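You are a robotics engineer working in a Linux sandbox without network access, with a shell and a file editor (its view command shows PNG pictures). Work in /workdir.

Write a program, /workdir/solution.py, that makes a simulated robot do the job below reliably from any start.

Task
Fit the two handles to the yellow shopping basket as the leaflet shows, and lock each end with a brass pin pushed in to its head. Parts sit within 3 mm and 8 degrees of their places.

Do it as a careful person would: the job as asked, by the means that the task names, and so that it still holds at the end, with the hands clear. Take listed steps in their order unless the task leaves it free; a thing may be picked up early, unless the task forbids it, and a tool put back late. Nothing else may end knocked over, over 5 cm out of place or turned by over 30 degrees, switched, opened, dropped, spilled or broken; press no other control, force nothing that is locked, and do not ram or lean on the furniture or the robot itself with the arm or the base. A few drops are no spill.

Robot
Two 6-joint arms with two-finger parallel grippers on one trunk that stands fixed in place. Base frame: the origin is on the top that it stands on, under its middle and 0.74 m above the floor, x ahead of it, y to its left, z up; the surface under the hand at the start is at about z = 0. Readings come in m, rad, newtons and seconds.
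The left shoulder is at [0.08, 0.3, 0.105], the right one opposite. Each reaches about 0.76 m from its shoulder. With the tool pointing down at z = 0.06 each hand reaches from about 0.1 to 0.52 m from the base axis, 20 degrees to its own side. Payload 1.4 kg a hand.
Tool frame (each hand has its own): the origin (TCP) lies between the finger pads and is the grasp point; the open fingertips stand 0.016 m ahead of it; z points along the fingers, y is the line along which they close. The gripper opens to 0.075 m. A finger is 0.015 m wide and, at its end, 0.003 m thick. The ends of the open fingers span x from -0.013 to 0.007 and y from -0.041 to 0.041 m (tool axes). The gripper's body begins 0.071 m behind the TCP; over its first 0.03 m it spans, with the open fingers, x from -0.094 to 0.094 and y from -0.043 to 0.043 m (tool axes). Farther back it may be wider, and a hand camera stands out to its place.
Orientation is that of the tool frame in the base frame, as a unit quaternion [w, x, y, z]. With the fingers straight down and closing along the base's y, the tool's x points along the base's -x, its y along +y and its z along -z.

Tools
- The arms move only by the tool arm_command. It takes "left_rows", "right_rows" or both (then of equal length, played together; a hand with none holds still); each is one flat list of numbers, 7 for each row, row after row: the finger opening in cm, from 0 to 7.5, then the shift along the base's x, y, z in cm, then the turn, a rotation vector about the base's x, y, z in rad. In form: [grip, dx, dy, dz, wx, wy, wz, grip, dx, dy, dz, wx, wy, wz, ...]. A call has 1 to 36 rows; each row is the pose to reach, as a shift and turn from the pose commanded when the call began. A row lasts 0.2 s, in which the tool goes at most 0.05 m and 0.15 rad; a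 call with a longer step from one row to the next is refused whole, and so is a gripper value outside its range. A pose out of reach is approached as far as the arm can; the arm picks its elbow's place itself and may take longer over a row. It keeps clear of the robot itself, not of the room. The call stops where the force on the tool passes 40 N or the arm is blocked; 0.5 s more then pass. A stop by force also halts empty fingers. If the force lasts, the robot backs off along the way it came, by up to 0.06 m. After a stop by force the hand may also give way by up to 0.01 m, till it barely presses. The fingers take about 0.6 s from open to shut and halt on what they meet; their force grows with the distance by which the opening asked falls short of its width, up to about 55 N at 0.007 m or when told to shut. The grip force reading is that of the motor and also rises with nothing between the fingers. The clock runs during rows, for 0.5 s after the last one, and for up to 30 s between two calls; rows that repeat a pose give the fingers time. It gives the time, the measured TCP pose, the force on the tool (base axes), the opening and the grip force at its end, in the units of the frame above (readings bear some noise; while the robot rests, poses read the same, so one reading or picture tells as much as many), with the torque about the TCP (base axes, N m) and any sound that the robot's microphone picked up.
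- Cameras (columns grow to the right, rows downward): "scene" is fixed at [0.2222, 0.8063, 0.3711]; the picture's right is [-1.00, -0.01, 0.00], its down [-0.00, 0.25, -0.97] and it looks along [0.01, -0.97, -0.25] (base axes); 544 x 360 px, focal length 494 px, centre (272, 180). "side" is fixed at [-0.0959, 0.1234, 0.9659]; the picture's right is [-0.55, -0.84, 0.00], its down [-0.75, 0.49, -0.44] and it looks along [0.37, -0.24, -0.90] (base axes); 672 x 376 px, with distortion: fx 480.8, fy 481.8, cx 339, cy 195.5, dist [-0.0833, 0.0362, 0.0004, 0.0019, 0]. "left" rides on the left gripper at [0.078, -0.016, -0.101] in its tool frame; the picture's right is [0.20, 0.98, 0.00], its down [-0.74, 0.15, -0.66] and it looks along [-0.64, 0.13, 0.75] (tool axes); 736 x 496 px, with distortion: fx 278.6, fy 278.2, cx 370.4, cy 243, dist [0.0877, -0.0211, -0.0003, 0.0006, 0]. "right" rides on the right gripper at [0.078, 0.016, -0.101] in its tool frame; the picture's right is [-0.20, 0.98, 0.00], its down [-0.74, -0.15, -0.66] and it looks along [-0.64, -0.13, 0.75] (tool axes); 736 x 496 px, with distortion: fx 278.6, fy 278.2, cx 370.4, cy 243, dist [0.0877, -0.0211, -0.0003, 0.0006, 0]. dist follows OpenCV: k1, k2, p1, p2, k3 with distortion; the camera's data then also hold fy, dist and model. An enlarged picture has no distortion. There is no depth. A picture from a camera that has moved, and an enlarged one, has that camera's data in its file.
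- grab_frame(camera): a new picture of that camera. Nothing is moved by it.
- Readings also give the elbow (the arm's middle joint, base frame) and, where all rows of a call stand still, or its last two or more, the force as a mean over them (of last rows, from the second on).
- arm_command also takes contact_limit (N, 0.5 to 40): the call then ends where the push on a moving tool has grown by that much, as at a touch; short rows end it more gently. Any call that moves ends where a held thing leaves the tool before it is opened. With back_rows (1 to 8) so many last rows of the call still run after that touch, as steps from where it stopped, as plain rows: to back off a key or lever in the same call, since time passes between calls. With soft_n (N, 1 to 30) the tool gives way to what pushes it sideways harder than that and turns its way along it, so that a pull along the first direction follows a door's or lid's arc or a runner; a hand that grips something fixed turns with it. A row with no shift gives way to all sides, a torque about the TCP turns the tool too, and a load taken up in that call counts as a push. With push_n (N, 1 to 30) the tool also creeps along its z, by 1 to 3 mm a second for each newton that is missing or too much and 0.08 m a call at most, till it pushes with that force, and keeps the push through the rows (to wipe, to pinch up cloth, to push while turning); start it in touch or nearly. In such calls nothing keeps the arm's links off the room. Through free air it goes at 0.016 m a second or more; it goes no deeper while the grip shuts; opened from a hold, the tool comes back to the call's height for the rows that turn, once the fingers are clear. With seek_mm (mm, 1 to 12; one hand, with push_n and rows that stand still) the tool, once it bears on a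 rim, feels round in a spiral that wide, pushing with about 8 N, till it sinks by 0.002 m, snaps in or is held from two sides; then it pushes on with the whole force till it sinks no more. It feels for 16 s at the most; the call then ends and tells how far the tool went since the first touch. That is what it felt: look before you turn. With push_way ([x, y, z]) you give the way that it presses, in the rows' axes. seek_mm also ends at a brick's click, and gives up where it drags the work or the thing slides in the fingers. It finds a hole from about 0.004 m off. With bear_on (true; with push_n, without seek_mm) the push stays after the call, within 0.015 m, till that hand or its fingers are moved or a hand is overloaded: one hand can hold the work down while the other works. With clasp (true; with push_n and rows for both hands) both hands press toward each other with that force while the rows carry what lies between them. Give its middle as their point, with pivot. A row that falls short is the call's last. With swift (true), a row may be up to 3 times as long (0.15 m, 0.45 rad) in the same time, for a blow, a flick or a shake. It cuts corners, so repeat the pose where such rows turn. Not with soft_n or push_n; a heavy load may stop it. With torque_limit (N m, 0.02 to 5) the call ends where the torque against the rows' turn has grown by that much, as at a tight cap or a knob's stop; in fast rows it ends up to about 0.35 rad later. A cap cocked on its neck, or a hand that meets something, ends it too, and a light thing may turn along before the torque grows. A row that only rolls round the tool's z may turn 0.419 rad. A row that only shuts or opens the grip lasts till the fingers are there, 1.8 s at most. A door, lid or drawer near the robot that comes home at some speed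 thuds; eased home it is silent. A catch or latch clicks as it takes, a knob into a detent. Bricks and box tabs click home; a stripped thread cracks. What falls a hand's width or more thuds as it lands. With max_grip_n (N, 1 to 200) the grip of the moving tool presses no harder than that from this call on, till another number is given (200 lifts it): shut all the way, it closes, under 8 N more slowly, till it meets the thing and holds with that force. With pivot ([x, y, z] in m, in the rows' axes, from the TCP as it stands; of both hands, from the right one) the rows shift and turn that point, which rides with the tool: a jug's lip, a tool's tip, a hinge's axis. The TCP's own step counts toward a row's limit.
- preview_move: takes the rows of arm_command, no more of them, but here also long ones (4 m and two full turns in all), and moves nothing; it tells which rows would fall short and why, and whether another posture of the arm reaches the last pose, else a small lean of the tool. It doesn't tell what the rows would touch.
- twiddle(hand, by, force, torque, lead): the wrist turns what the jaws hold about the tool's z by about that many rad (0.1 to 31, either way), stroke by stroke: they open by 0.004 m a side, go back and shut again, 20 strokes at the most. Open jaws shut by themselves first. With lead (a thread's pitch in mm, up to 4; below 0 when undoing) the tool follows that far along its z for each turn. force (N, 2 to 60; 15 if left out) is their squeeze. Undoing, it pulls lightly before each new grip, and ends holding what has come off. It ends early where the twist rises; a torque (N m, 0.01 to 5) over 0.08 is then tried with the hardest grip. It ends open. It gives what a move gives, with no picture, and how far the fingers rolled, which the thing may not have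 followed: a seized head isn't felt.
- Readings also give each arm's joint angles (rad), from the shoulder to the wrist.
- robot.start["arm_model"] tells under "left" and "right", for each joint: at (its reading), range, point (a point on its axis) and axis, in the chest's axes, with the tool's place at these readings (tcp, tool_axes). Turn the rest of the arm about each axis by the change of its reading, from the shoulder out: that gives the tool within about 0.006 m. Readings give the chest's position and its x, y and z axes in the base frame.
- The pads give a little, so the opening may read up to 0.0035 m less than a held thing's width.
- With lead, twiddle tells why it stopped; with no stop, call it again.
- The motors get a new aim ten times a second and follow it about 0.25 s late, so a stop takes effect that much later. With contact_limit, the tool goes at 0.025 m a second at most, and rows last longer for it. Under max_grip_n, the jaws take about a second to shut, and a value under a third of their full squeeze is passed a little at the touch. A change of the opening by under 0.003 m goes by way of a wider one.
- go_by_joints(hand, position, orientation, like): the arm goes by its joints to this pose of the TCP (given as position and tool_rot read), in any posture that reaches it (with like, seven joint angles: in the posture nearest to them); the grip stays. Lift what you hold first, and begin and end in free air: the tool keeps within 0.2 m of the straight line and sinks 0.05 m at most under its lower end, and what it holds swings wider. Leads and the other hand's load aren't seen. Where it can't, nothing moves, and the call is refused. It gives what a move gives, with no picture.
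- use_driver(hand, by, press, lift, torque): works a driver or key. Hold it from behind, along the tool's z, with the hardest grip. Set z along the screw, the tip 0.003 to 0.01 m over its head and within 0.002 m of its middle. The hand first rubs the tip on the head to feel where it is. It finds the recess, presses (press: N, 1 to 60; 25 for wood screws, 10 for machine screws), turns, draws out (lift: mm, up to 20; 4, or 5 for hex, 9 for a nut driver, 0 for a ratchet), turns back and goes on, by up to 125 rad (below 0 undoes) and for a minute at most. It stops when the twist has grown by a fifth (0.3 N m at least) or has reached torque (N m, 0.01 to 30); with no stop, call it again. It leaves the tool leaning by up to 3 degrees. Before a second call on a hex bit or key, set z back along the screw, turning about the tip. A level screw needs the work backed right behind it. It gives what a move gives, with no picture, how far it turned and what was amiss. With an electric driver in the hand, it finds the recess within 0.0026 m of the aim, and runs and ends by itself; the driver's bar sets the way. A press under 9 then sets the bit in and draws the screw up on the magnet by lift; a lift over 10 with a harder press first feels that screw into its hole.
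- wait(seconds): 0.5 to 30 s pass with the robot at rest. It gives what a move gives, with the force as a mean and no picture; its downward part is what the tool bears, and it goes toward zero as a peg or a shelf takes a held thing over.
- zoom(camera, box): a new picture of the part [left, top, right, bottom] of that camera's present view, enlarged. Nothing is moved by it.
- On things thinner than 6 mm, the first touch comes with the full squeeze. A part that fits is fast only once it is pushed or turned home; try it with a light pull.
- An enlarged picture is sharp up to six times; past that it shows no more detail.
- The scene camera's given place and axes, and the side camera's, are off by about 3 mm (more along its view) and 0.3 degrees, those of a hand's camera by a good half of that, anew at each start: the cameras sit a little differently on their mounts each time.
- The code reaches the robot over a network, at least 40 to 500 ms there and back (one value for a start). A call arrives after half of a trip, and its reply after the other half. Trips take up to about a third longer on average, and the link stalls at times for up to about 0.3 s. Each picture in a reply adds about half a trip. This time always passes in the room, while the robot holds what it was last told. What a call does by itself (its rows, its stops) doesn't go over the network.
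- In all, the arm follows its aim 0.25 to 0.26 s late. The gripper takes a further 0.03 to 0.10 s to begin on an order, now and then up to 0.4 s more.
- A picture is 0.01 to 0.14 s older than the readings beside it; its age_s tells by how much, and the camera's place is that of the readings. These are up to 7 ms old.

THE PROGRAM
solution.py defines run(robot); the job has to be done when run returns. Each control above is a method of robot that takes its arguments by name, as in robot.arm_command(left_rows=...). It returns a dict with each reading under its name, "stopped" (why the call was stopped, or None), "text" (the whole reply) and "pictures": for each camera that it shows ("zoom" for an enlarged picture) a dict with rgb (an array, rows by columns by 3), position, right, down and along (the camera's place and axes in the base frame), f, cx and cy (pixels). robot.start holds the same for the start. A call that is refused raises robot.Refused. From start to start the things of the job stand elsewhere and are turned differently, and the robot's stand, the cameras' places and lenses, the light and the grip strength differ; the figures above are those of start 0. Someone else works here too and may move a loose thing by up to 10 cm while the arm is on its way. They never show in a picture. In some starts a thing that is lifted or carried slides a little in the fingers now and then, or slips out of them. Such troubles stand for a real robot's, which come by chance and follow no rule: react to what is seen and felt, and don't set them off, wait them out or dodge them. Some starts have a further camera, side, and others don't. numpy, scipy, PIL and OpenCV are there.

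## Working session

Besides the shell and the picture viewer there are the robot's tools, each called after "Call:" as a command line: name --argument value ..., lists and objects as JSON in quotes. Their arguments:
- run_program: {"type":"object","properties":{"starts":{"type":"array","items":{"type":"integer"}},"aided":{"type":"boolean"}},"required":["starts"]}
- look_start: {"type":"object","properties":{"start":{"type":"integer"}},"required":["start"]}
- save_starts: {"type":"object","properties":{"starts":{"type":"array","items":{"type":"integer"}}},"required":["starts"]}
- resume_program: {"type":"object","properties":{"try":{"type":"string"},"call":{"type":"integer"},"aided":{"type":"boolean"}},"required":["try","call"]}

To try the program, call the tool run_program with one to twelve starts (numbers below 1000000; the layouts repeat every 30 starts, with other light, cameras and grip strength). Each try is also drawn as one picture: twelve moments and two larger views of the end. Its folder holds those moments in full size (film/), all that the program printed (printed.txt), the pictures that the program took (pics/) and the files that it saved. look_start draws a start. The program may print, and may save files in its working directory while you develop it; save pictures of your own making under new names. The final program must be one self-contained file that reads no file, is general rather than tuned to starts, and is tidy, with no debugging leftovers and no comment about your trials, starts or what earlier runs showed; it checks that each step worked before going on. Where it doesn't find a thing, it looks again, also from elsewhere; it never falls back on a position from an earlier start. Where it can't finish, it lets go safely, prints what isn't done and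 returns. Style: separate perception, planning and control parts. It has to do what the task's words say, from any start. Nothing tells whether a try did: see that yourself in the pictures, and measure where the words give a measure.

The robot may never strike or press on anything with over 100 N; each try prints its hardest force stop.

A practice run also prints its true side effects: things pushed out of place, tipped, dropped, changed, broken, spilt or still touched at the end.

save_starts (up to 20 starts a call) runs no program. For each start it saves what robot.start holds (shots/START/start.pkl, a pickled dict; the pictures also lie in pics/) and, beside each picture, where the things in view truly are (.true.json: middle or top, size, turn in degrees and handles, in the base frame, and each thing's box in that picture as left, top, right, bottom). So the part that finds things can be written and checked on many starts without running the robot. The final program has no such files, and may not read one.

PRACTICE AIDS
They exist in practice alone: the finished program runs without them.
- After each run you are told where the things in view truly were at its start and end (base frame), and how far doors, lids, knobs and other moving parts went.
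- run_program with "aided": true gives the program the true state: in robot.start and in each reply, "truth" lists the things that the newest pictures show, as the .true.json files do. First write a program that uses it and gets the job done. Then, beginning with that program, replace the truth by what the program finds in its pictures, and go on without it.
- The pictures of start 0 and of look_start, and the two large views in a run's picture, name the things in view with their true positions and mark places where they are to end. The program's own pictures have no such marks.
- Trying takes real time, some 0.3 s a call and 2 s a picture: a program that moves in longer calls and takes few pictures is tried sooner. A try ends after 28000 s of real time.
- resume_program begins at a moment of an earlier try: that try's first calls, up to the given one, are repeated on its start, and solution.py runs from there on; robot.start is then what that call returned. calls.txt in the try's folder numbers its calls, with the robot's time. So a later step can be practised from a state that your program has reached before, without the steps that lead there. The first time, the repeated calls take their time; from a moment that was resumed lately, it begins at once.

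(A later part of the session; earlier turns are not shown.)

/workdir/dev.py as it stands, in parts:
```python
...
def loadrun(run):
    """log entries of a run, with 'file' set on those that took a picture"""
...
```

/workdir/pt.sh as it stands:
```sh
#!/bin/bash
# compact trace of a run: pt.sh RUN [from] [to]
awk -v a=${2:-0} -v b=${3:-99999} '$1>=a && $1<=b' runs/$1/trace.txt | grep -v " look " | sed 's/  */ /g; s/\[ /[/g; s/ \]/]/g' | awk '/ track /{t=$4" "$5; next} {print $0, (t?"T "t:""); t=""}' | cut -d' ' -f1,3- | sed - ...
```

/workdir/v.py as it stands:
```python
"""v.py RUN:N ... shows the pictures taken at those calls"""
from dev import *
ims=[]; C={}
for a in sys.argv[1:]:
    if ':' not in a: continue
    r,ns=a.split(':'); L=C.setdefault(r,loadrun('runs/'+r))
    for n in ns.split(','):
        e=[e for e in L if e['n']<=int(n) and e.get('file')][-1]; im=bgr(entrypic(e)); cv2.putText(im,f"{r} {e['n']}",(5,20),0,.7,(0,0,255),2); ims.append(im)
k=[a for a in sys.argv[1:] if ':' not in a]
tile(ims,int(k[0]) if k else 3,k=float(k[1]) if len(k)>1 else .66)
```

Call:
run_program --starts '[40,41,42,44,47,48,49,51,30,33,35,36]' --aided true

```text
start 40: the program ran to its end; ended at 1086 s after 688 calls; force stops 0; side effects: none; picture: runs/029_start40/film.png
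truly, at the start (base frame, m): shopping basket middle [0.197, -0.026, 0.055], turned 4.0 degrees; basket handle middle [0.26, 0.135, 0.065], turned -90.0 degrees; brass pin middle [0.069, 0.061, 0.006], turned -169.0 degrees; brass pin middle [0.361, 0.285, 0.006], turned 13.0 degrees; basket handle middle [0.236, -0.25, 0.065], turned -87.0 degrees; brass pin middle [0.199, -0.186, 0.006], turned 89.0 degrees; brass pin middle [0.302, -0.335, 0.005], turned 98.0 degrees; wing nut middle [0.325, 0.295, 0.01], turned -20.0 degrees; wing nut middle [0.325, 0.37, 0.01], turned -70.0 degrees; strap guide middle [0.265, 0.27, 0.017], turned -90.0 degrees; brass spacer middle [0.265, 0.325, 0.011], turned -90.0 degrees; brass spacer middle [0.265, 0.375, 0.011], turned -90.0 degrees; handle holder middle [0.238, -0.275, 0.012], turned -87.0 degrees; handle holder middle [0.26, 0.16, 0.012], turned -90.0 degrees; roller middle [0.2, 0.285, 0.011], turned -90.0 degrees; cover plate middle [0.376, 0.56, 0.017], turned -90.0 degrees
truly, at the end (base frame, m): shopping basket middle [0.191, -0.059, 0.055], turned 24.0 degrees; basket handle middle [0.264, -0.026, 0.133], turned -155.0 degrees; brass pin middle [0.251, 0.023, 0.089], turned 115.0 degrees; basket handle middle [0.118, -0.092, 0.133], turned 25.0 degrees; brass pin middle [0.131, -0.141, 0.089], turned -68.0 degrees; brass pin middle [0.089, -0.05, 0.089], turned 111.0 degrees; strap guide middle [0.265, 0.27, 0.017], turned -90.0 degrees; brass spacer middle [0.265, 0.325, 0.011], turned -90.0 degrees; brass spacer middle [0.265, 0.375, 0.011], turned -90.0 degrees; handle holder middle [0.237, -0.275, 0.012], turned -87.0 degrees; wing nut middle [0.325, 0.295, 0.01], turned -20.0 degrees; wing nut middle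 [0.325, 0.37, 0.01], turned -70.0 degrees; roller middle [0.2, 0.355, 0.011], turned -90.0 degrees; roller middle [0.2, 0.285, 0.011], turned -90.0 degrees; handle holder middle [0.26, 0.16, 0.012], turned -90.0 degrees; cover plate middle [0.376, 0.56, 0.017], turned -90.0 degrees
Trouble: the left arm was stopped: out of reach. 391
Both handles are fitted and locked.
real 1964 s cpu 283 calls 688 sim 1085.7

start 41: the program ran to its end; ended at 1549 s after 1000 calls; force stops 0; side effects: none; picture: runs/029_start41/film.png
truly, at the start (base frame, m): shopping basket middle [0.223, -0.03, 0.055], turned -116.0 degrees; basket handle middle [0.26, 0.135, 0.065], turned -90.0 degrees; brass pin middle [0.143, 0.204, 0.006], turned -120.0 degrees; brass pin middle [0.456, 0.138, 0.006], turned 45.0 degrees; basket handle middle [0.23, -0.204, 0.065], turned -84.0 degrees; brass pin middle [0.355, -0.215, 0.006], turned -119.0 degrees; brass pin middle [0.336, -0.342, 0.006], turned 121.0 degrees; wing nut middle [0.325, 0.295, 0.01], turned -20.0 degrees; wing nut middle [0.325, 0.37, 0.01], turned -70.0 degrees; strap guide middle [0.265, 0.27, 0.017], turned -90.0 degrees; brass spacer middle [0.265, 0.325, 0.011], turned -90.0 degrees; brass spacer middle [0.265, 0.375, 0.011], turned -90.0 degrees; handle holder middle [0.233, -0.229, 0.012], turned -84.0 degrees; handle holder middle [0.26, 0.16, 0.012], turned -90.0 degrees; leaflet middle [0.534, -0.12, 0.133], turned -95.0 degrees; roller middle [0.2, 0.285, 0.011], turned -90.0 degrees
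truly, at the end (base frame, m): shopping basket middle [0.278, -0.087, 0.055], turned -81.0 degrees; basket handle middle [0.265, -0.007, 0.133], turned -81.0 degrees; brass pin middle [0.314, 0.009, 0.089], turned -174.0 degrees; brass pin middle [0.214, -0.007, 0.089], turned -165.0 degrees; basket handle middle [0.291, -0.166, 0.133], turned -81.0 degrees; brass pin middle [0.342, -0.166, 0.089], turned 6.0 degrees; brass pin middle [0.244, -0.182, 0.089], turned 14.0 degrees; strap guide middle [0.265, 0.27, 0.017], turned -90.0 degrees; brass spacer middle [0.265, 0.325, 0.011], turned -90.0 degrees; brass spacer middle [0.265, 0.375, 0.011], turned -90.0 degrees; wing nut middle [0.325, 0.295, 0.01], turned -20.0 degrees; wing nut middle [0.325, 0.37, 0.01], turned -70.0 degrees; roller middle [0.2, 0.355, 0.011], turned -90.0 degrees; roller middle [0.2, 0.285, 0.011], turned -90.0 degrees; handle holder middle [0.233, -0.232, 0.012], turned -86.0 degrees; handle holder middle [0.26, 0.16, 0.012], turned -90.0 degrees
Trouble: a pin is not in its hole. 482
Trouble: a pin is no longer where it was. 789
Trouble: a pin is no longer where it was. 871
Both handles are fitted and locked.
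real 2535 s cpu 363 calls 1000 sim 1548.7

start 42: the program ran to its end; ended at 1016 s after 653 calls; force stops 0; side effects: none; picture: runs/029_start42/film.png
truly, at the start (base frame, m): shopping basket middle [0.272, -0.024, 0.055], turned -83.0 degrees; basket handle middle [0.353, 0.168, 0.065], turned -96.0 degrees; brass pin middle [0.374, 0.142, 0.022], turned 174.0 degrees; basket handle middle [0.263, -0.223, 0.065], turned -93.0 degrees; brass pin middle [0.321, -0.16, 0.006], turned -134.0 degrees; brass pin middle [0.245, -0.34, 0.006], turned 48.0 degrees; wing nut middle [0.325, 0.295, 0.01], turned -20.0 degrees; wing nut middle [0.325, 0.37, 0.01], turned -70.0 degrees; handle holder middle [0.356, 0.192, 0.012], turned -96.0 degrees; strap guide middle [0.265, 0.27, 0.017], turned -90.0 degrees; brass spacer middle [0.265, 0.325, 0.011], turned -90.0 degrees; handle holder middle [0.261, -0.248, 0.012], turned -93.0 degrees; brass spacer middle [0.265, 0.375, 0.011], turned -90.0 degrees; roller middle [0.2, 0.285, 0.011], turned -90.0 degrees; roller middle [0.2, 0.355, 0.011], turned -90.0 degrees; cover plate middle [0.376, 0.56, 0.017], turned -90.0 degrees
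truly, at the end (base frame, m): shopping basket middle [0.276, -0.004, 0.055], turned -79.0 degrees; basket handle middle [0.26, 0.075, 0.133], turned -79.0 degrees; brass pin middle [0.308, 0.093, 0.089], turned -170.0 degrees; brass pin middle [-0.003, -0.003, 0.006], turned 42.0 degrees; basket handle middle [0.291, -0.084, 0.133], turned -79.0 degrees; brass pin middle [0.244, -0.101, 0.089], turned 14.0 degrees; brass pin middle [0.342, -0.084, 0.089], turned 10.0 degrees; strap guide middle [0.265, 0.27, 0.017], turned -90.0 degrees; brass spacer middle [0.265, 0.325, 0.011], turned -90.0 degrees; brass spacer middle [0.265, 0.375, 0.011], turned -90.0 degrees; roller middle [0.2, 0.355, 0.011], turned -90.0 degrees; handle holder middle [0.261, -0.248, 0.012], turned -93.0 degrees; wing nut middle [0.325, 0.37, 0.01], turned -70.0 degrees; wing nut middle [0.325, 0.295, 0.01], turned -20.0 degrees; roller middle [0.2, 0.285, 0.011], turned -90.0 degrees; handle holder middle [0.356, 0.192, 0.012], turned -95.0 degrees
Trouble: a pin is no longer where it was. 372
Trouble: a pin was not found. 484
Trouble: a pin was not found. 528
Trouble: a pin was not found. 571
Trouble: a pin was not found. 613
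Trouble: a pin was not found. 653
Not done: 0 of 2 handles and 1 of 4 pins.
real 1902 s cpu 229 calls 653 sim 1015.9

start 44: the program ran to its end; ended at 929 s after 557 calls; force stops 0; side effects: none; picture: runs/029_start44/film.png
truly, at the start (base frame, m): shopping basket middle [0.173, -0.023, 0.055], turned 178.0 degrees; basket handle middle [0.209, 0.164, 0.065], turned -96.0 degrees; brass pin middle [0.329, 0.26, 0.006], turned -38.0 degrees; brass pin middle [0.355, 0.138, 0.006], turned -37.0 degrees; basket handle middle [0.227, -0.205, 0.065], turned -106.0 degrees; brass pin middle [0.139, -0.188, 0.005], turned 166.0 degrees; brass pin middle [0.366, -0.111, 0.006], turned -17.0 degrees; wing nut middle [0.325, 0.345, 0.01], turned -20.0 degrees; strap guide middle [0.265, 0.32, 0.017], turned -90.0 degrees; wing nut middle [0.325, 0.42, 0.01], turned -70.0 degrees; brass spacer middle [0.265, 0.375, 0.011], turned -90.0 degrees; brass spacer middle [0.265, 0.425, 0.011], turned -90.0 degrees; handle holder middle [0.22, -0.229, 0.012], turned -106.0 degrees; roller middle [0.2, 0.335, 0.011], turned -90.0 degrees; handle holder middle [0.211, 0.189, 0.012], turned -96.0 degrees; roller middle [0.2, 0.405, 0.011], turned -90.0 degrees
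truly, at the end (base frame, m): shopping basket middle [0.254, -0.001, 0.055], turned -165.0 degrees; basket handle middle [0.176, -0.021, 0.133], turned -165.0 degrees; brass pin middle [0.155, 0.025, 0.089], turned -79.0 degrees; brass pin middle [0.327, 0.07, 0.089], turned 107.0 degrees; basket handle middle [0.332, 0.02, 0.133], turned 14.0 degrees; brass pin middle [0.352, -0.027, 0.089], turned 126.0 degrees; brass pin middle [0.18, -0.071, 0.089], turned -87.0 degrees; strap guide middle [0.265, 0.32, 0.017], turned -90.0 degrees; brass spacer middle [0.265, 0.375, 0.011], turned -90.0 degrees; wing nut middle [0.325, 0.345, 0.01], turned -20.0 degrees; roller middle [0.2, 0.335, 0.011], turned -90.0 degrees; brass spacer middle [0.265, 0.425, 0.011], turned -90.0 degrees; wing nut middle [0.325, 0.42, 0.01], turned -70.0 degrees; roller middle [0.2, 0.405, 0.011], turned -90.0 degrees; handle holder middle [0.22, -0.23, 0.012], turned -105.0 degrees; handle holder middle [0.211, 0.189, 0.012], turned -96.0 degrees
Trouble: a pin is no longer where it was. 174
Both handles are fitted and locked.
real 1805 s cpu 379 calls 557 sim 929.2

start 47: the program ran to its end; ended at 694 s after 542 calls; force stops 0; side effects: none; picture: runs/029_start47/film.png
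truly, at the start (base frame, m): shopping basket middle [0.21, -0.066, 0.055], turned 88.0 degrees; basket handle middle [0.202, 0.1, 0.065], turned -83.0 degrees; brass pin middle [0.151, 0.225, 0.006], turned 83.0 degrees; brass pin middle [0.36, -0.063, 0.006], turned 58.0 degrees; basket handle middle [0.26, -0.215, 0.065], turned -90.0 degrees; brass pin middle [0.254, -0.34, 0.006], turned -49.0 degrees; brass pin middle [0.372, -0.191, 0.006], turned -21.0 degrees; wing nut middle [0.325, 0.295, 0.01], turned -20.0 degrees; wing nut middle [0.325, 0.37, 0.01], turned -70.0 degrees; strap guide middle [0.265, 0.27, 0.017], turned -90.0 degrees; brass spacer middle [0.265, 0.325, 0.011], turned -90.0 degrees; brass spacer middle [0.265, 0.375, 0.011], turned -90.0 degrees; leaflet middle [0.512, -0.152, 0.133], turned -91.0 degrees; handle holder middle [0.26, -0.24, 0.012], turned -90.0 degrees; roller middle [0.2, 0.285, 0.011], turned -90.0 degrees; roller middle [0.2, 0.355, 0.011], turned -90.0 degrees
truly, at the end (base frame, m): shopping basket middle [0.197, -0.065, 0.055], turned 101.0 degrees; basket handle middle [0.182, 0.014, 0.133], turned -79.0 degrees; brass pin middle [0.229, 0.031, 0.089], turned -171.0 degrees; brass pin middle [0.131, 0.012, 0.089], turned -169.0 degrees; basket handle middle [0.212, -0.145, 0.133], turned -79.0 degrees; brass pin middle [0.263, -0.143, 0.089], turned 13.0 degrees; brass pin middle [0.165, -0.162, 0.089], turned 12.0 degrees; strap guide middle [0.265, 0.27, 0.017], turned -90.0 degrees; brass spacer middle [0.265, 0.325, 0.011], turned -90.0 degrees; brass spacer middle [0.265, 0.375, 0.011], turned -90.0 degrees; roller middle [0.2, 0.355, 0.011], turned -90.0 degrees; wing nut middle [0.325, 0.37, 0.01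], turned -70.0 degrees; roller middle [0.2, 0.285, 0.011], turned -90.0 degrees; wing nut middle [0.325, 0.295, 0.01], turned -20.0 degrees; handle holder middle [0.26, -0.24, 0.012], turned -90.0 degrees; leaflet middle [0.512, -0.152, 0.133], turned -91.0 degrees
Trouble: the pin cannot reach its hole as it is held. 296
Both handles are fitted and locked.
real 1310 s cpu 140 calls 542 sim 694.3

start 48: the program ran to its end; ended at 1284 s after 643 calls; force stops 0; side effects: none; picture: runs/029_start48/film.png
truly, at the start (base frame, m): shopping basket middle [0.285, 0.009, 0.055], turned -93.0 degrees; basket handle middle [0.228, 0.159, 0.065], turned -87.0 degrees; brass pin middle [0.067, 0.159, 0.006], turned 116.0 degrees; brass pin middle [0.11, 0.22, 0.006], turned -23.0 degrees; basket handle middle [0.226, -0.194, 0.065], turned -107.0 degrees; brass pin middle [0.085, -0.015, 0.006], turned 124.0 degrees; brass pin middle [0.346, -0.229, 0.006], turned -157.0 degrees; wing nut middle [0.275, 0.345, 0.01], turned -20.0 degrees; wing nut middle [0.275, 0.42, 0.01], turned -70.0 degrees; strap guide middle [0.215, 0.32, 0.017], turned -90.0 degrees; brass spacer middle [0.215, 0.375, 0.011], turned -90.0 degrees; handle holder middle [0.219, -0.218, 0.012], turned -107.0 degrees; handle holder middle [0.227, 0.184, 0.012], turned -87.0 degrees; brass spacer middle [0.215, 0.425, 0.011], turned -90.0 degrees; roller middle [0.15, 0.335, 0.011], turned -90.0 degrees; roller middle [0.15, 0.405, 0.011], turned -90.0 degrees
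truly, at the end (base frame, m): shopping basket middle [0.287, 0.002, 0.055], turned -86.0 degrees; basket handle middle [0.282, 0.082, 0.133], turned -86.0 degrees; brass pin middle [0.331, 0.094, 0.089], turned -175.0 degrees; brass pin middle [0.11, 0.22, 0.006], turned -23.0 degrees; basket handle middle [0.293, -0.079, 0.133], turned -86.0 degrees; brass pin middle [0.343, -0.083, 0.089], turned 3.0 degrees; brass pin middle [0.231, 0.087, 0.089], turned -172.0 degrees; strap guide middle [0.215, 0.32, 0.017], turned -90.0 degrees; wing nut middle [0.275, 0.345, 0.01], turned -20.0 degrees; brass spacer middle [0.215, 0.375, 0.011], turned -90.0 degrees; wing nut middle [0.275, 0.42, 0.01], turned -70.0 degrees; brass spacer middle [0.215, 0.425, 0.011], turned -90.0 degrees; handle holder middle [0.219, -0.218, 0.012], turned -107.0 degrees; roller middle [0.15, 0.335, 0.011], turned -90.0 degrees; roller middle [0.15, 0.405, 0.011], turned -90.0 degrees; handle holder middle [0.227, 0.184, 0.012], turned -87.0 degrees
Trouble: the left arm was stopped: out of reach. 398
Trouble: the left arm was stopped: out of reach. 445
Trouble: the left arm was stopped: out of reach. 491
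Trouble: the left arm was stopped: out of reach. 539
Trouble: the left arm was stopped: out of reach. 589
Trouble: the left arm was stopped: out of reach. 641
Not done: 0 of 2 handles and 1 of 4 pins.
real 2087 s cpu 327 calls 643 sim 1283.7

start 49: the program ran to its end; ended at 649 s after 480 calls; force stops 0; side effects: none; picture: runs/029_start49/film.png
truly, at the start (base frame, m): shopping basket middle [0.255, 0.007, 0.055], turned -61.0 degrees; basket handle middle [0.26, 0.185, 0.065], turned -90.0 degrees; brass pin middle [0.058, 0.139, 0.006], turned -148.0 degrees; brass pin middle [0.392, 0.19, 0.006], turned -14.0 degrees; basket handle middle [0.26, -0.165, 0.065], turned -90.0 degrees; brass pin middle [0.105, -0.156, 0.006], turned -42.0 degrees; brass pin middle [0.436, -0.233, 0.006], turned 85.0 degrees; wing nut middle [0.325, 0.345, 0.01], turned -20.0 degrees; strap guide middle [0.265, 0.32, 0.017], turned -90.0 degrees; wing nut middle [0.325, 0.42, 0.01], turned -70.0 degrees; brass spacer middle [0.265, 0.375, 0.011], turned -90.0 degrees; handle holder middle [0.26, 0.21, 0.012], turned -90.0 degrees; handle holder middle [0.26, -0.19, 0.012], turned -90.0 degrees; roller middle [0.2, 0.335, 0.011], turned -90.0 degrees; leaflet middle [0.564, 0.086, 0.133], turned -100.0 degrees; cover plate middle [0.376, 0.61, 0.017], turned -90.0 degrees
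truly, at the end (base frame, m): shopping basket middle [0.253, 0.003, 0.055], turned -81.0 degrees; basket handle middle [0.24, 0.083, 0.133], turned -81.0 degrees; brass pin middle [0.288, 0.098, 0.089], turned -171.0 degrees; brass pin middle [0.219, -0.093, 0.089], turned 10.0 degrees; basket handle middle [0.267, -0.077, 0.133], turned -81.0 degrees; brass pin middle [0.19, 0.083, 0.089], turned -172.0 degrees; brass pin middle [0.317, -0.076, 0.089], turned 10.0 degrees; strap guide middle [0.265, 0.32, 0.017], turned -90.0 degrees; brass spacer middle [0.265, 0.375, 0.011], turned -90.0 degrees; wing nut middle [0.325, 0.345, 0.01], turned -20.0 degrees; roller middle [0.2, 0.335, 0.011], turned -90.0 degrees; brass spacer middle [0.265, 0.425, 0.011], turned -90.0 degrees; handle holder middle [0.26, 0.21, 0.012], turned -90.0 degrees; wing nut middle [0.325, 0.42, 0.01], turned -70.0 degrees; roller middle [0.2, 0.405, 0.011], turned -90.0 degrees; handle holder middle [0.26, -0.19, 0.012], turned -90.0 degrees
Both handles are fitted and locked.
real 1250 s cpu 126 calls 480 sim 648.6

start 51: the program ran to its end; ended at 1282 s after 775 calls; force stops 1, the hardest at 40 N; side effects: none; picture: runs/029_start51/film.png
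truly, at the start (base frame, m): shopping basket middle [0.217, 0.015, 0.055], turned 110.0 degrees; basket handle middle [0.267, 0.2, 0.065], turned -85.0 degrees; brass pin middle [0.142, 0.227, 0.006], turned 50.0 degrees; brass pin middle [0.46, 0.202, 0.006], turned -175.0 degrees; basket handle middle [0.304, -0.181, 0.065], turned -93.0 degrees; brass pin middle [0.186, -0.204, 0.006], turned 20.0 degrees; brass pin middle [0.332, -0.262, 0.005], turned 86.0 degrees; wing nut middle [0.325, 0.345, 0.01], turned -20.0 degrees; strap guide middle [0.265, 0.32, 0.017], turned -90.0 degrees; handle holder middle [0.303, -0.206, 0.012], turned -93.0 degrees; wing nut middle [0.325, 0.42, 0.01], turned -70.0 degrees; handle holder middle [0.264, 0.225, 0.012], turned -85.0 degrees; brass spacer middle [0.265, 0.375, 0.011], turned -90.0 degrees; brass spacer middle [0.265, 0.425, 0.011], turned -90.0 degrees; roller middle [0.2, 0.335, 0.011], turned -90.0 degrees; leaflet middle [0.553, -0.114, 0.133], turned -102.0 degrees
truly, at the end (base frame, m): shopping basket middle [0.216, 0.02, 0.055], turned 115.0 degrees; basket handle middle [0.182, 0.093, 0.133], turned -65.0 degrees; brass pin middle [0.172, 0.326, 0.006], turned -141.0 degrees; brass pin middle [0.224, 0.121, 0.089], turned -152.0 degrees; basket handle middle [0.249, -0.054, 0.133], turned -65.0 degrees; brass pin middle [0.298, -0.04, 0.089], turned 23.0 degrees; brass pin middle [0.207, -0.082, 0.089], turned 20.0 degrees; strap guide middle [0.265, 0.32, 0.017], turned -90.0 degrees; brass spacer middle [0.265, 0.375, 0.011], turned -90.0 degrees; roller middle [0.205, 0.343, 0.011], turned -90.0 degrees; wing nut middle [0.325, 0.345, 0.01], turned -20.0 degrees; brass spacer middle [0.265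, 0.425, 0.011], turned -90.0 degrees; roller middle [0.2, 0.405, 0.011], turned -90.0 degrees; wing nut middle [0.325, 0.42, 0.01], turned -70.0 degrees; handle holder middle [0.303, -0.206, 0.012], turned -93.0 degrees; handle holder middle [0.264, 0.225, 0.012], turned -85.0 degrees
Trouble: the left arm was stopped: stopped in row 14 (left hand): the held thing left the tool; the commanded pose is now the measured one. 240
Trouble: a pin is no longer where it was. 296
Trouble: the fingers did not get a proper hold. 455
Trouble: the left arm was stopped: out of reach. 637
Trouble: the left arm was stopped: out of reach. 701
Trouble: the left arm was stopped: out of reach. 773
Not done: 0 of 2 handles and 1 of 4 pins.
real 2062 s cpu 274 calls 775 sim 1282.2

start 30: the program ran to its end; ended at 693 s after 459 calls; force stops 0; side effects: none; picture: runs/029_start30/film.png
truly, at the start (base frame, m): shopping basket middle [0.208, -0.104, 0.055], turned -78.0 degrees; basket handle middle [0.216, 0.07, 0.065], turned -69.0 degrees; brass pin middle [0.333, 0.098, 0.006], turned 71.0 degrees; brass pin middle [0.373, -0.026, 0.006], turned -106.0 degrees; basket handle middle [0.309, -0.286, 0.065], turned -83.0 degrees; brass pin middle [0.365, -0.089, 0.006], turned 143.0 degrees; wing nut middle [0.325, 0.32, 0.01], turned -70.0 degrees; wing nut middle [0.325, 0.245, 0.01], turned -20.0 degrees; handle holder middle [0.312, -0.31, 0.012], turned -83.0 degrees; brass spacer middle [0.265, 0.275, 0.011], turned -90.0 degrees; brass spacer middle [0.265, 0.325, 0.011], turned -90.0 degrees; strap guide middle [0.265, 0.22, 0.017], turned -90.0 degrees; roller middle [0.2, 0.305, 0.011], turned -90.0 degrees; roller middle [0.2, 0.235, 0.011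], turned -90.0 degrees; cover plate middle [0.376, 0.51, 0.017], turned -90.0 degrees; plate rest middle [0.375, 0.51, 0.007], turned -90.0 degrees
truly, at the end (base frame, m): shopping basket middle [0.21, -0.069, 0.055], turned -75.0 degrees; basket handle middle [0.19, 0.009, 0.133], turned -75.0 degrees; brass pin middle [0.236, 0.029, 0.089], turned -164.0 degrees; brass pin middle [0.282, -0.142, 0.089], turned 20.0 degrees; basket handle middle [0.232, -0.147, 0.133], turned -75.0 degrees; brass pin middle [0.14, 0.004, 0.089], turned -162.0 degrees; handle holder middle [0.312, -0.31, 0.012], turned -83.0 degrees; brass spacer middle [0.265, 0.325, 0.011], turned -90.0 degrees; wing nut middle [0.325, 0.32, 0.01], turned -70.0 degrees; brass spacer middle [0.265, 0.275, 0.011], turned -90.0 degrees; roller middle [0.2, 0.305, 0.011], turned -90.0 degrees; strap guide middle [0.265, 0.22, 0.017], turned -90.0 degrees; wing nut middle [0.325, 0.245, 0.01], turned -20.0 degrees; roller middle [0.2, 0.235, 0.011], turned -90.0 degrees; straightener base middle [0.26, 0.523, 0.03], turned -90.0 degrees; cover plate middle [0.376, 0.51, 0.017], turned -90.0 degrees
Both handles are fitted and locked.
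real 1414 s cpu 204 calls 459 sim 692.8

start 33: the program ran to its end; ended at 1367 s after 852 calls; force stops 0; side effects: none; picture: runs/029_start33/film.png
truly, at the start (base frame, m): shopping basket middle [0.294, 0.01, 0.055], turned -91.0 degrees; basket handle middle [0.223, 0.222, 0.065], turned -93.0 degrees; brass pin middle [0.162, -0.002, 0.006], turned -169.0 degrees; basket handle middle [0.325, -0.198, 0.065], turned -103.0 degrees; brass pin middle [0.065, -0.164, 0.006], turned 54.0 degrees; brass pin middle [0.318, -0.125, 0.006], turned -160.0 degrees; wing nut middle [0.325, 0.345, 0.01], turned -20.0 degrees; handle holder middle [0.32, -0.223, 0.012], turned -103.0 degrees; strap guide middle [0.265, 0.32, 0.017], turned -90.0 degrees; wing nut middle [0.325, 0.42, 0.01], turned -70.0 degrees; brass spacer middle [0.265, 0.375, 0.011], turned -90.0 degrees; handle holder middle [0.225, 0.247, 0.012], turned -93.0 degrees; brass spacer middle [0.265, 0.425, 0.011], turned -90.0 degrees; roller middle [0.2, 0.335, 0.011], turned -90.0 degrees; roller middle [0.2, 0.405, 0.011], turned -90.0 degrees; leaflet middle [0.566, 0.03, 0.133], turned -104.0 degrees
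truly, at the end (base frame, m): shopping basket middle [0.285, 0.036, 0.055], turned -88.0 degrees; basket handle middle [0.282, 0.117, 0.133], turned -88.0 degrees; brass pin middle [0.239, -0.054, 0.089], turned 6.0 degrees; brass pin middle [0.331, 0.127, 0.089], turned 171.0 degrees; basket handle middle [0.288, -0.044, 0.133], turned -88.0 degrees; brass pin middle [0.232, 0.123, 0.089], turned -174.0 degrees; brass pin middle [0.341, -0.061, 0.086], turned 10.0 degrees; strap guide middle [0.265, 0.32, 0.017], turned -90.0 degrees; brass spacer middle [0.265, 0.375, 0.011], turned -90.0 degrees; wing nut middle [0.325, 0.345, 0.01], turned -20.0 degrees; roller middle [0.2, 0.335, 0.011], turned -90.0 degrees; brass spacer middle [0.265, 0.425, 0.011], turned -90.0 degrees; handle holder middle [0.228, 0.257, 0.012], turned -91.0 degrees; wing nut middle [0.325, 0.42, 0.01], turned -70.0 degrees; roller middle [0.2, 0.405, 0.011], turned -90.0 degrees; handle holder middle [0.319, -0.223, 0.012], turned -103.0 degrees
Trouble: a pin is no longer where it was. 170
Trouble: the pin does not show between the fingers. 246
Trouble: the basket is not in sight. 454
Trouble: a pin is not in its hole. 752
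Trouble: a pin was not found. 806
Trouble: a pin was not found. 852
Not done: 0 of 2 handles and 1 of 4 pins.
real 2175 s cpu 242 calls 852 sim 1366.9

start 35: the program ran to its end; ended at 755 s after 489 calls; force stops 0; side effects: none; picture: runs/029_start35/film.png
truly, at the start (base frame, m): shopping basket middle [0.28, 0.047, 0.055], turned -91.0 degrees; basket handle middle [0.389, 0.271, 0.065], turned -65.0 degrees; brass pin middle [0.165, 0.214, 0.006], turned -149.0 degrees; brass pin middle [0.284, 0.174, 0.006], turned -81.0 degrees; basket handle middle [0.253, -0.091, 0.065], turned -86.0 degrees; brass pin middle [0.11, -0.143, 0.006], turned 73.0 degrees; brass pin middle [0.404, -0.136, 0.006], turned 37.0 degrees; handle holder middle [0.378, 0.294, 0.012], turned -65.0 degrees; wing nut middle [0.325, 0.395, 0.01], turned -20.0 degrees; strap guide middle [0.265, 0.37, 0.017], turned -90.0 degrees; brass spacer middle [0.265, 0.425, 0.011], turned -90.0 degrees; wing nut middle [0.325, 0.47, 0.01], turned -70.0 degrees; roller middle [0.2, 0.385, 0.011], turned -90.0 degrees; brass spacer middle [0.265, 0.475, 0.011], turned -90.0 degrees; handle holder middle [0.254, -0.116, 0.012], turned -86.0 degrees; roller middle [0.2, 0.455, 0.011], turned -90.0 degrees
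truly, at the end (base frame, m): shopping basket middle [0.278, 0.044, 0.055], turned -93.0 degrees; basket handle middle [0.282, 0.124, 0.133], turned -93.0 degrees; brass pin middle [0.332, 0.13, 0.089], turned 180.0 degrees; brass pin middle [0.233, 0.135, 0.089], turned 179.0 degrees; basket handle middle [0.274, -0.037, 0.133], turned -93.0 degrees; brass pin middle [0.324, -0.047, 0.089], turned 7.0 degrees; brass pin middle [0.224, -0.042, 0.089], turned -4.0 degrees; strap guide middle [0.265, 0.37, 0.017], turned -90.0 degrees; wing nut middle [0.325, 0.395, 0.01], turned -20.0 degrees; handle holder middle [0.378, 0.294, 0.012], turned -65.0 degrees; brass spacer middle [0.265, 0.425, 0.011], turned -90.0 degrees; roller middle [0.2, 0.385, 0.011], turned -90.0 degrees; brass spacer middle [0.265, 0.475, 0.011], turned -90.0 degrees; wing nut middle [0.325, 0.47, 0.01], turned -70.0 degrees; roller middle [0.2, 0.455, 0.011], turned -90.0 degrees; handle holder middle [0.254, -0.116, 0.012], turned -86.0 degrees
Trouble: a pin is no longer where it was. 235
Both handles are fitted and locked.
real 1326 s cpu 112 calls 489 sim 754.7

start 36: the program ran to its end; ended at 698 s after 509 calls; force stops 0; side effects: none; picture: runs/029_start36/film.png
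truly, at the start (base frame, m): shopping basket middle [0.29, 0.01, 0.055], turned -90.0 degrees; basket handle middle [0.268, 0.2, 0.065], turned -102.0 degrees; brass pin middle [0.197, 0.119, 0.006], turned -87.0 degrees; brass pin middle [0.389, 0.116, 0.006], turned 97.0 degrees; basket handle middle [0.235, -0.171, 0.065], turned -106.0 degrees; brass pin middle [0.095, 0.016, 0.006], turned 46.0 degrees; brass pin middle [0.354, -0.111, 0.006], turned -80.0 degrees; wing nut middle [0.325, 0.345, 0.01], turned -20.0 degrees; strap guide middle [0.265, 0.32, 0.017], turned -90.0 degrees; handle holder middle [0.273, 0.224, 0.012], turned -102.0 degrees; wing nut middle [0.325, 0.42, 0.01], turned -70.0 degrees; brass spacer middle [0.265, 0.375, 0.011], turned -90.0 degrees; brass spacer middle [0.265, 0.425, 0.011], turned -90.0 degrees; handle holder middle [0.228, -0.195, 0.012], turned -106.0 degrees; roller middle [0.2, 0.335, 0.011], turned -90.0 degrees; roller middle [0.2, 0.405, 0.011], turned -90.0 degrees
truly, at the end (base frame, m): shopping basket middle [0.289, 0.013, 0.055], turned -90.0 degrees; basket handle middle [0.289, 0.093, 0.133], turned -90.0 degrees; brass pin middle [0.339, 0.102, 0.089], turned 180.0 degrees; brass pin middle [0.239, 0.102, 0.089], turned -174.0 degrees; basket handle middle [0.289, -0.068, 0.133], turned -90.0 degrees; brass pin middle [0.239, -0.076, 0.089], turned -10.0 degrees; brass pin middle [0.339, -0.076, 0.089], turned -180.0 degrees; strap guide middle [0.265, 0.32, 0.017], turned -90.0 degrees; brass spacer middle [0.265, 0.375, 0.011], turned -90.0 degrees; wing nut middle [0.325, 0.345, 0.01], turned -20.0 degrees; roller middle [0.2, 0.335, 0.011], turned -90.0 degrees; brass spacer middle [0.265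, 0.425, 0.011], turned -90.0 degrees; roller middle [0.2, 0.405, 0.011], turned -90.0 degrees; wing nut middle [0.325, 0.42, 0.01], turned -70.0 degrees; handle holder middle [0.273, 0.224, 0.012], turned -102.0 degrees; handle holder middle [0.228, -0.196, 0.012], turned -106.0 degrees
Trouble: a pin is no longer where it was. 386
Both handles are fitted and locked.
real 1279 s cpu 116 calls 509 sim 697.8
```

```bash
cd /workdir; cat tmp/sp1.txt; for s in 42; do echo == $s; W=150 ./pt.sh 029_start$s | grep -E "STEP|TROUBLE|REPLAN|spot|call|pin [01]" | head -90; done
```

```text
1 HL(p1,22) HR(p2,22) PR(f2.0,9) sR(p3) PL(f1.0,20) PL(f2.0,13) sL(p2) PR(f1.0,9) 10s
3 HL(p2,22) HR(p2,22) PL(f3.0,15) BR[15, 15, 0] sR(p5) PL(f1.0,20) sR(p8) PL(f0.0,15) !sL(p8) PR(f1.0,9) 60s
5 HL(p2,22) HR(p2,22) PL(f0.2,16) PR(f2.5,13) sL(p7) PL(f0.0,20) sL(p3) PR(f3.0,15) 54s
7 HL(p2,22) HR(p2,22) PR(f0.0,20) sL(p0) PL(f1.0,19) PR(f1.4,20) PR(f4.1,13) 37s
9 HL(p2,22) HR(p2,21) PL(f3.0,15) sL(p2) PL(f1.0,20) PR(f3.6,13) sR(p2) PR(f3.0,15) 31s
11 HL(p1,22) BR[15, 0, 20] HR(p8,18) PR(f2.0,13) PL(f3.3,10) sL(p4) PL(f2.0,13) sL(p7) PR(f1.0,16) 56s
13 HR(p2,22) HR(p7,22) PR(f0.0,20) PL(f4.4,9) sL(p7) PR(f0.1,20) sL(p4) PR(f1.3,20) 15s
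15 HR(p1,22) HR(p7,22) PR(f0.0,20) PL(f3.0,15) PR(f0.4,20) sR(p7) PR(f0.0,16) 18s
17 HL(p6,17) HR(p7,14) PR(f0.6,20) PR(f0.2,13) PR(f1.4,10) BL[-15, 0, 12] sR(p8) PR(f0.0,13) 29s
19 HR(p1,22) BR[0, 0, -20] HL(p8,16) PR(f0.4,17) PL(f2.0,13) sR(p3) PR(f0.0,18) sL(p0) PL(f3.0,15) 54s
21 HR(p2,12) HR(p1,22) PR(f0.0,14) PL(f3.0,15) sR(p8) PR(f1.0,20) sL(p7) PR(f1.0,20) 16s
23 HL(p2,22) HR(p2,22) PR(f2.0,8)nopush PL(f2.5,13) sL(p7) PL(f1.3,20) sR(p7) PL(f0.0,16) 23s
25 HR(p2,22) HR(p1,22) PR(f0.0,14) sL(p5) PL(f0.0,20) PR(f3.0,15) sR(p2) PL(f0.0,20) 13s
27 HL(p1,22) HR(p2,22) PR(f4.0,13) PL(f3.0,14) sR(p7) PR(f2.0,13) BR[-30, -15, 6] PL(f2.3,10) 36s
29 HL(p4,11) HR(p2,22) PL(f0.0,16) PL(f1.1,11) PR(f3.0,14) sL(p5) PL(f0.0,13) 11s
== 42
20 spot 0.78 38 [374.6 137.9 30.1 2.5 89.2 2.5] 
21 spot 0.53 26 [264.2 317. 31.2 -0. 89.2 -0.] 
22 spot 0.51 25 [264.6 364.7 31.3 0.3 89.8 0.3] 
26 spot 0.45 22 [277.4 368.8 31.7 0.3 90.9 0.3] 
27 spot 0.37 18 [276.3 321.9 31. 1.4 93.5 1.4] 
31 spot 0.95 99 [112.3 9.4 6.6 -0. -0. -90.6] 
38 spot 0.55 55 [256.9 -347.5 6.3 0.1 -0. 137.9] 
43 spot 0.00 0 [337.5 -285.9 5.4 0. 0. 10.5] 
47 spot 0.98 102 [252. -349.8 6.9 0. -0. 137.8] 
50 spot 0.91 97 [321. -156.1 6.5 -0. -0.1 -45.1] 
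57 spot 0.00 0 [0. 0. 0. 0. 0. 0.] 
62 STEP seat_handle -1.0 room 0.022 [-36.4 0. 100.7 0. 140. 0.] penalty 0.0016 0.007 
106 STEP seat_handle -1.0 room 0.022 [-32.6 -0. 104.4 -163.1 0. -76.1] penalty 0.0024 0.007 
165 STEP insert_pin -1.0 room 0.0203 [-7.1 0. 11.3 179. -0. 18.8] penalty 0.0006 0.007 
169 pin 0.97 101 [249.8 -345.2 6.4 0.2 -0.1 137.9] 
174 pin 1.00 102 [249.9 -344.5 6.5 0.1 -0. 138.2] 
216 STEP -1.0 room 0.015 [-15.1 0. 12.3 179.3 -0. 15.7] penalty 0.0 0.007 
240 STEP -1.0 room 0.015 [-12.4 0. 13.5 180. -0. 0.] penalty 0.0 0.007 
262 STEP shift_pin -1.0 room -1.0 [21.4 0. 11.3 -0. -165. -0.] penalty 0.0075 0.007 
265 pin 0.97 101 [316.9 -153.1 4.9 -0. -0.3 -44.4] 
268 pin 0.91 95 [316.6 -153.1 5.3 -0. -0.1 -44.3] 
290 pin 0.95 97 [410.9 -249.2 4.8 0.3 -0.3 99.] 
290 STEP insert_pin -1.0 room 0.0203 [-7.1 0. 11.3 179. -0. 18.8] penalty 0.0006 0.007 
294 pin 0.99 103 [411.2 -250.1 5.1 0.1 -0.1 98.8] 
299 pin 0.99 103 [410.9 -249.4 5. 0. -0. 98.8] 
337 STEP shift_pin 1.0 room -1.0 [-14.4 -3.4 -1.9 -50.9 67.6 -39.] penalty 0.0015 0.007 
341 pin 0.97 39 [378.2 141.5 30.8 1.5 91.7 1.5] 
368 STEP insert_pin -1.0 room 0.0201 [-3.8 0. 10.6 180. -0. 0.] penalty 0.0 0.007 
372 TROUBLE a pin is no longer where it was 
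376 spot 0.45 22 [272.7 319.8 31.3 0.3 90.3 0.3] 
377 spot 0.39 19 [266.5 358.9 30.8 -0.1 90.1 -0.1] 
380 spot 0.20 10 [269.5 319.6 31.1 -0.5 93.9 -0.5] 
381 spot 0.24 29 [271.4 370.8 5.1 0. 0. -170.3] 
384 spot 0.00 0 [0. 0. 0. 0. 0. 0.] 
385 spot 0.31 31 [518.8 46.7 4.5 0. 0. -28.8] 
389 spot 0.00 0 [0. 0. 0. 0. 0. 0.] 
393 spot 0.99 103 [107.6 11.7 6.5 -0. -0. -90.2] 
394 spot 0.00 0 [0. 0. 0. 0. 0. 0.] 
395 spot 0.00 0 [0. 0. 0. 0. 0. 0.] 
399 spot 0.34 35 [333.4 153.6 6. 0. 0. -4.4] 
402 spot 0.27 27 [517.4 61.3 4.4 0.2 -0.1 146.2] 
409 spot 0.00 0 [321.1 -228.2 5.4 0. 0. 171.4] 
412 spot 0.00 0 [0. 0. 0. 0. 0. 0.] 
421 spot 0.00 0 [0. 0. 0. 0. 0. 0.] 
424 STEP slide_basket 1.0 room -1.0 [105. 5.6 95.9 116.4 116.4 -20.5] penalty 0.0008 0.007 
436 STEP insert_pin 1.0 room 0.0071 [-8.7 0. 11. 0. 147. 0.] penalty 0.0017 0.007 
439 pin 0.95 94 [107.9 10.6 7.6 -0.2 -0.3 -90.3] 
444 pin 0.86 72 [108.8 9.9 7.2 0.2 0.1 -89.7] 
484 TROUBLE a pin was not found 
488 spot 0.00 0 [0. 0. 0. 0. 0. 0.] 
489 spot 0.53 26 [264.7 317.3 31.2 0.3 89.7 0.3] 
490 spot 0.55 27 [264.8 365.6 30.9 0.5 89.6 0.5] 
491 spot 0.00 0 [0. 0. 0. 0. 0. 0.] 
495 spot 0.25 25 [509.9 67.3 5.4 0. 0.1 -24.6] 
496 spot 0.21 22 [273.3 319.7 5.7 0. 0. -149.9] 
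500 spot 0.00 0 [0. 0. 0. 0. 0. 0.] 
517 spot 0.00 0 [0. 0. 0. 0. 0. 0.] 
522 spot 0.28 18 [488.2 78.1 5.5 -0. -0. -88.2] 
527 spot 0.00 0 [0. 0. 0. 0. 0. 0.] 
528 TROUBLE a pin was not found 
531 spot 0.00 0 [0. 0. 0. 0. 0. 0.] 
532 spot 0.41 20 [272.6 320. 31. 0. 91.4 0.] 
533 spot 0.51 25 [268.4 367.9 30.8 0.3 88.9 0.3] 
537 spot 0.21 21 [272.3 369.4 5.6 -0. 0. 152.6] 
538 spot 0.14 7 [271.6 318.2 30.8 -0.1 91.2 -0.1] 
555 spot 0.00 0 [0. 0. 0. 0. 0. 0.] 
571 TROUBLE a pin was not found 
574 spot 0.49 24 [273.6 322.3 31. -2.2 89.1 -2.2] 
577 spot 0.53 10 [267.1 322.6 30.9 0.3 90.7 0.3] 
578 spot 0.49 24 [272.5 369.5 31.1 0.5 91.3 0.5] 
579 spot 0.00 0 [0. 0. 0. 0. 0. 0.] 
582 spot 0.00 0 [0. 0. 0. 0. 0. 0.] 
583 spot 0.00 0 [0. 0. 0. 0. 0. 0.] 
584 spot 0.14 7 [272.4 368.5 30.8 -0.4 91.4 -0.4] 
593 spot 0.00 0 [0. 0. 0. 0. 0. 0.] 
601 spot 0.00 0 [0. 0. 0. 0. 0. 0.] 
610 spot 0.00 0 [0. 0. 0. 0. 0. 0.] 
613 TROUBLE a pin was not found 
616 spot 0.45 22 [273.5 321.9 31. -0.8 86.8 -0.8] 
617 spot 0.43 21 [272.6 371.9 30.9 1.7 93.7 1.7] 
620 spot 0.47 7 [269.5 324.7 30.9 -0. 89.9 -0.] 
621 spot 0.61 30 [273.4 370.9 30.3 0.4 92.1 0.4] 
626 spot 0.00 0 [0. 0. 0. 0. 0. 0.] 
629 spot 0.28 28 [507.4 31.9 5.8 0. -0. 136.7] 
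638 spot 0.00 0 [0. 0. 0. 0. 0. 0.] 
653 TROUBLE a pin was not found 
```

```bash
cd /workdir && W=150 ./pt.sh 029_start42 337 372; python - <<'E'
from dev import *
L=loadrun('runs/029_start42')
last=None
for e in L[335:425]:
    P=[(x['centre'],x['tilt']) for x in e['truth'] or [] if x['name']=='brass pin' and x['centre'][2]<.08]
    if e['name']=='arm_command' and e['n']<373 or (P and P!=last): print(e['n'],e['name'],np.round(e['read']['left_position'],3),e['read']['left_finger_gap'],np.round(e['read']['left_contact_force'],1),P)
    last=P or last
E
python v.py 029_start42:340,341,345,367,368,371 3 .66
```

```text
337 head 0.98 52 [-0.2 -0.2 -0.7 -0. -6.2 1.6] eye [-0.0294 0.0627 0.1583] [((-50, -89, 89), 93), ((49, -90, 89), 95)] 
337 STEP shift_pin 1.0 room -1.0 [-14.4 -3.4 -1.9 -50.9 67.6 -39.] penalty 0.0015 0.007 
341 pin 0.97 39 [378.2 141.5 30.8 1.5 91.7 1.5] 
351 gap 0.0093 of 0.0108 
368 STEP insert_pin -1.0 room 0.0201 [-3.8 0. 10.6 180. -0. 0.] penalty 0.0 0.007 
372 TROUBLE a pin is no longer where it was 
336 grab_frame [0.27  0.332 0.307] 0.0749 [0.3 0.1 0.7] [([0.104, 0.002, 0.006], 90), ([0.374, 0.142, 0.022], 4)]
338 arm_command [0.27  0.332 0.307] 0.0749 [-0.3 -0.4  1. ] [([0.104, 0.002, 0.006], 90), ([0.374, 0.142, 0.022], 4)]
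339 arm_command [0.372 0.141 0.108] 0.0262 [ 0.8  0.4 -0.1] [([0.104, 0.002, 0.006], 90), ([0.374, 0.142, 0.022], 4)]
340 grab_frame [0.372 0.141 0.108] 0.0262 [ 0.8  0.4 -0.1] [([0.374, 0.142, 0.022], 4)]
342 arm_command [0.375 0.14  0.071] 0.0262 [ 2.2 -1.7  0.6] [([0.374, 0.142, 0.022], 4)]
343 arm_command [0.375 0.141 0.071] 0.0262 [ 0.6 -2.6  1.4] [([0.374, 0.142, 0.022], 4)]
344 arm_command [0.375 0.142 0.071] 0.0262 [ 1.1 -2.   0.1] [([0.374, 0.142, 0.022], 4)]
347 arm_command [0.376 0.142 0.053] 0.0262 [-0.8  0.   1.2] [([0.374, 0.142, 0.022], 4)]
348 arm_command [0.376 0.142 0.052] 0.0262 [ 0.4 -0.3  0.3] [([0.374, 0.142, 0.022], 4)]
349 arm_command [0.375 0.142 0.043] 0.0262 [0.4 0.1 0.1] [([0.374, 0.142, 0.022], 4)]
350 arm_command [0.375 0.142 0.043] 0.0262 [-0.6  0.  -0.4] [([0.374, 0.142, 0.022], 4)]
351 arm_command [0.375 0.141 0.044] 0.0093 [0.2 0.5 0.2] [([0.374, 0.141, 0.023], 4)]
352 arm_command [0.375 0.142 0.1  ] 0.0093 [-0.7  0.2 -0.9] [([0.373, 0.142, 0.079], 3)]
353 arm_command [0.093 0.071 0.085] 0.0096 [ 1.2  1.6 -1.3] [([0.09, 0.059, 0.065], 25)]
354 arm_command [0.093 0.072 0.08 ] 0.0096 [-0.4 -0.7  0.4] [([0.089, 0.06, 0.06], 23)]
355 arm_command [0.091 0.075 0.058] 0.0096 [0. 0. 2.] [([0.088, 0.064, 0.037], 23)]
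356 arm_command [0.092 0.075 0.056] 0.0096 [-0.4  0.9 -0.9] [([0.088, 0.063, 0.036], 22)]
357 arm_command [0.092 0.071 0.06 ] 0.0096 [ 0.3 -0.1 -0.8] [([0.089, 0.059, 0.039], 23)]
358 arm_command [0.092 0.071 0.06 ] 0.0096 [ 0.  -0.7 -0.9] [([0.089, 0.06, 0.04], 23)]
359 arm_command [0.092 0.074 0.058] 0.0096 [-0.6 -0.2  0.8] [([0.088, 0.062, 0.038], 23)]
360 arm_command [0.091 0.073 0.054] 0.0096 [-0.2  0.   1.7] [([0.088, 0.062, 0.034], 23)]
361 arm_command [0.092 0.073 0.047] 0.0096 [-1.2 -1.2  1.4] [([0.088, 0.062, 0.027], 23)]
362 arm_command [0.091 0.074 0.042] 0.0096 [-0.3  0.5  0.1] [([0.088, 0.063, 0.022], 23)]
363 arm_command [0.091 0.072 0.038] 0.0096 [-1.3 -0.8  1.3] [([0.088, 0.061, 0.018], 23)]
364 arm_command [0.09  0.072 0.035] 0.0095 [-0.8  1.7  4.9] [([0.088, 0.061, 0.015], 23)]
365 arm_command [0.09  0.072 0.035] 0.0217 [0.  0.6 0.6] [([0.032, 0.029, 0.006], 90)]
366 arm_command [0.092 0.073 0.069] 0.0217 [ 0.5  0.7 -1. ] [([-0.003, -0.003, 0.006], 90)]
367 grab_frame [0.092 0.073 0.069] 0.0217 [ 0.5  0.7 -1. ] [([0.104, 0.002, 0.006], 90), ([-0.003, -0.003, 0.006], 90)]
369 arm_command [0.271 0.331 0.311] 0.0217 [ 0.3 -0.5  0. ] [([0.104, 0.002, 0.006], 90), ([-0.003, -0.003, 0.006], 90)]
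370 arm_command [0.271 0.331 0.311] 0.0217 [ 0.4 -1.2  0.2] [([0.104, 0.002, 0.006], 90), ([-0.003, -0.003, 0.006], 90)]
406 grab_frame [0.271 0.335 0.307] 0.0217 [-0.5 -0.2 -1.1] [([-0.003, -0.003, 0.006], 90)]
411 grab_frame [0.271 0.335 0.308] 0.0217 [ 0.5 -1.2 -0.5] [([0.104, 0.002, 0.006], 90), ([-0.003, -0.003, 0.006], 90)]
415 grab_frame [0.271 0.335 0.308] 0.0217 [-0.7  0.1 -1.2] [([-0.003, -0.003, 0.006], 90)]
418 grab_frame [0.271 0.335 0.308] 0.0217 [ 0.9 -0.2 -0.6] [([0.104, 0.002, 0.006], 90), ([-0.003, -0.003, 0.006], 90)]
420 grab_frame [0.271 0.335 0.308] 0.0217 [-0.7  0.3  0.7] [([-0.003, -0.003, 0.006], 90)]
423 grab_frame [0.271 0.335 0.308] 0.0217 [-0.3 -0.4  0. ] [([0.104, 0.002, 0.006], 90), ([-0.003, -0.003, 0.006], 90)]
```

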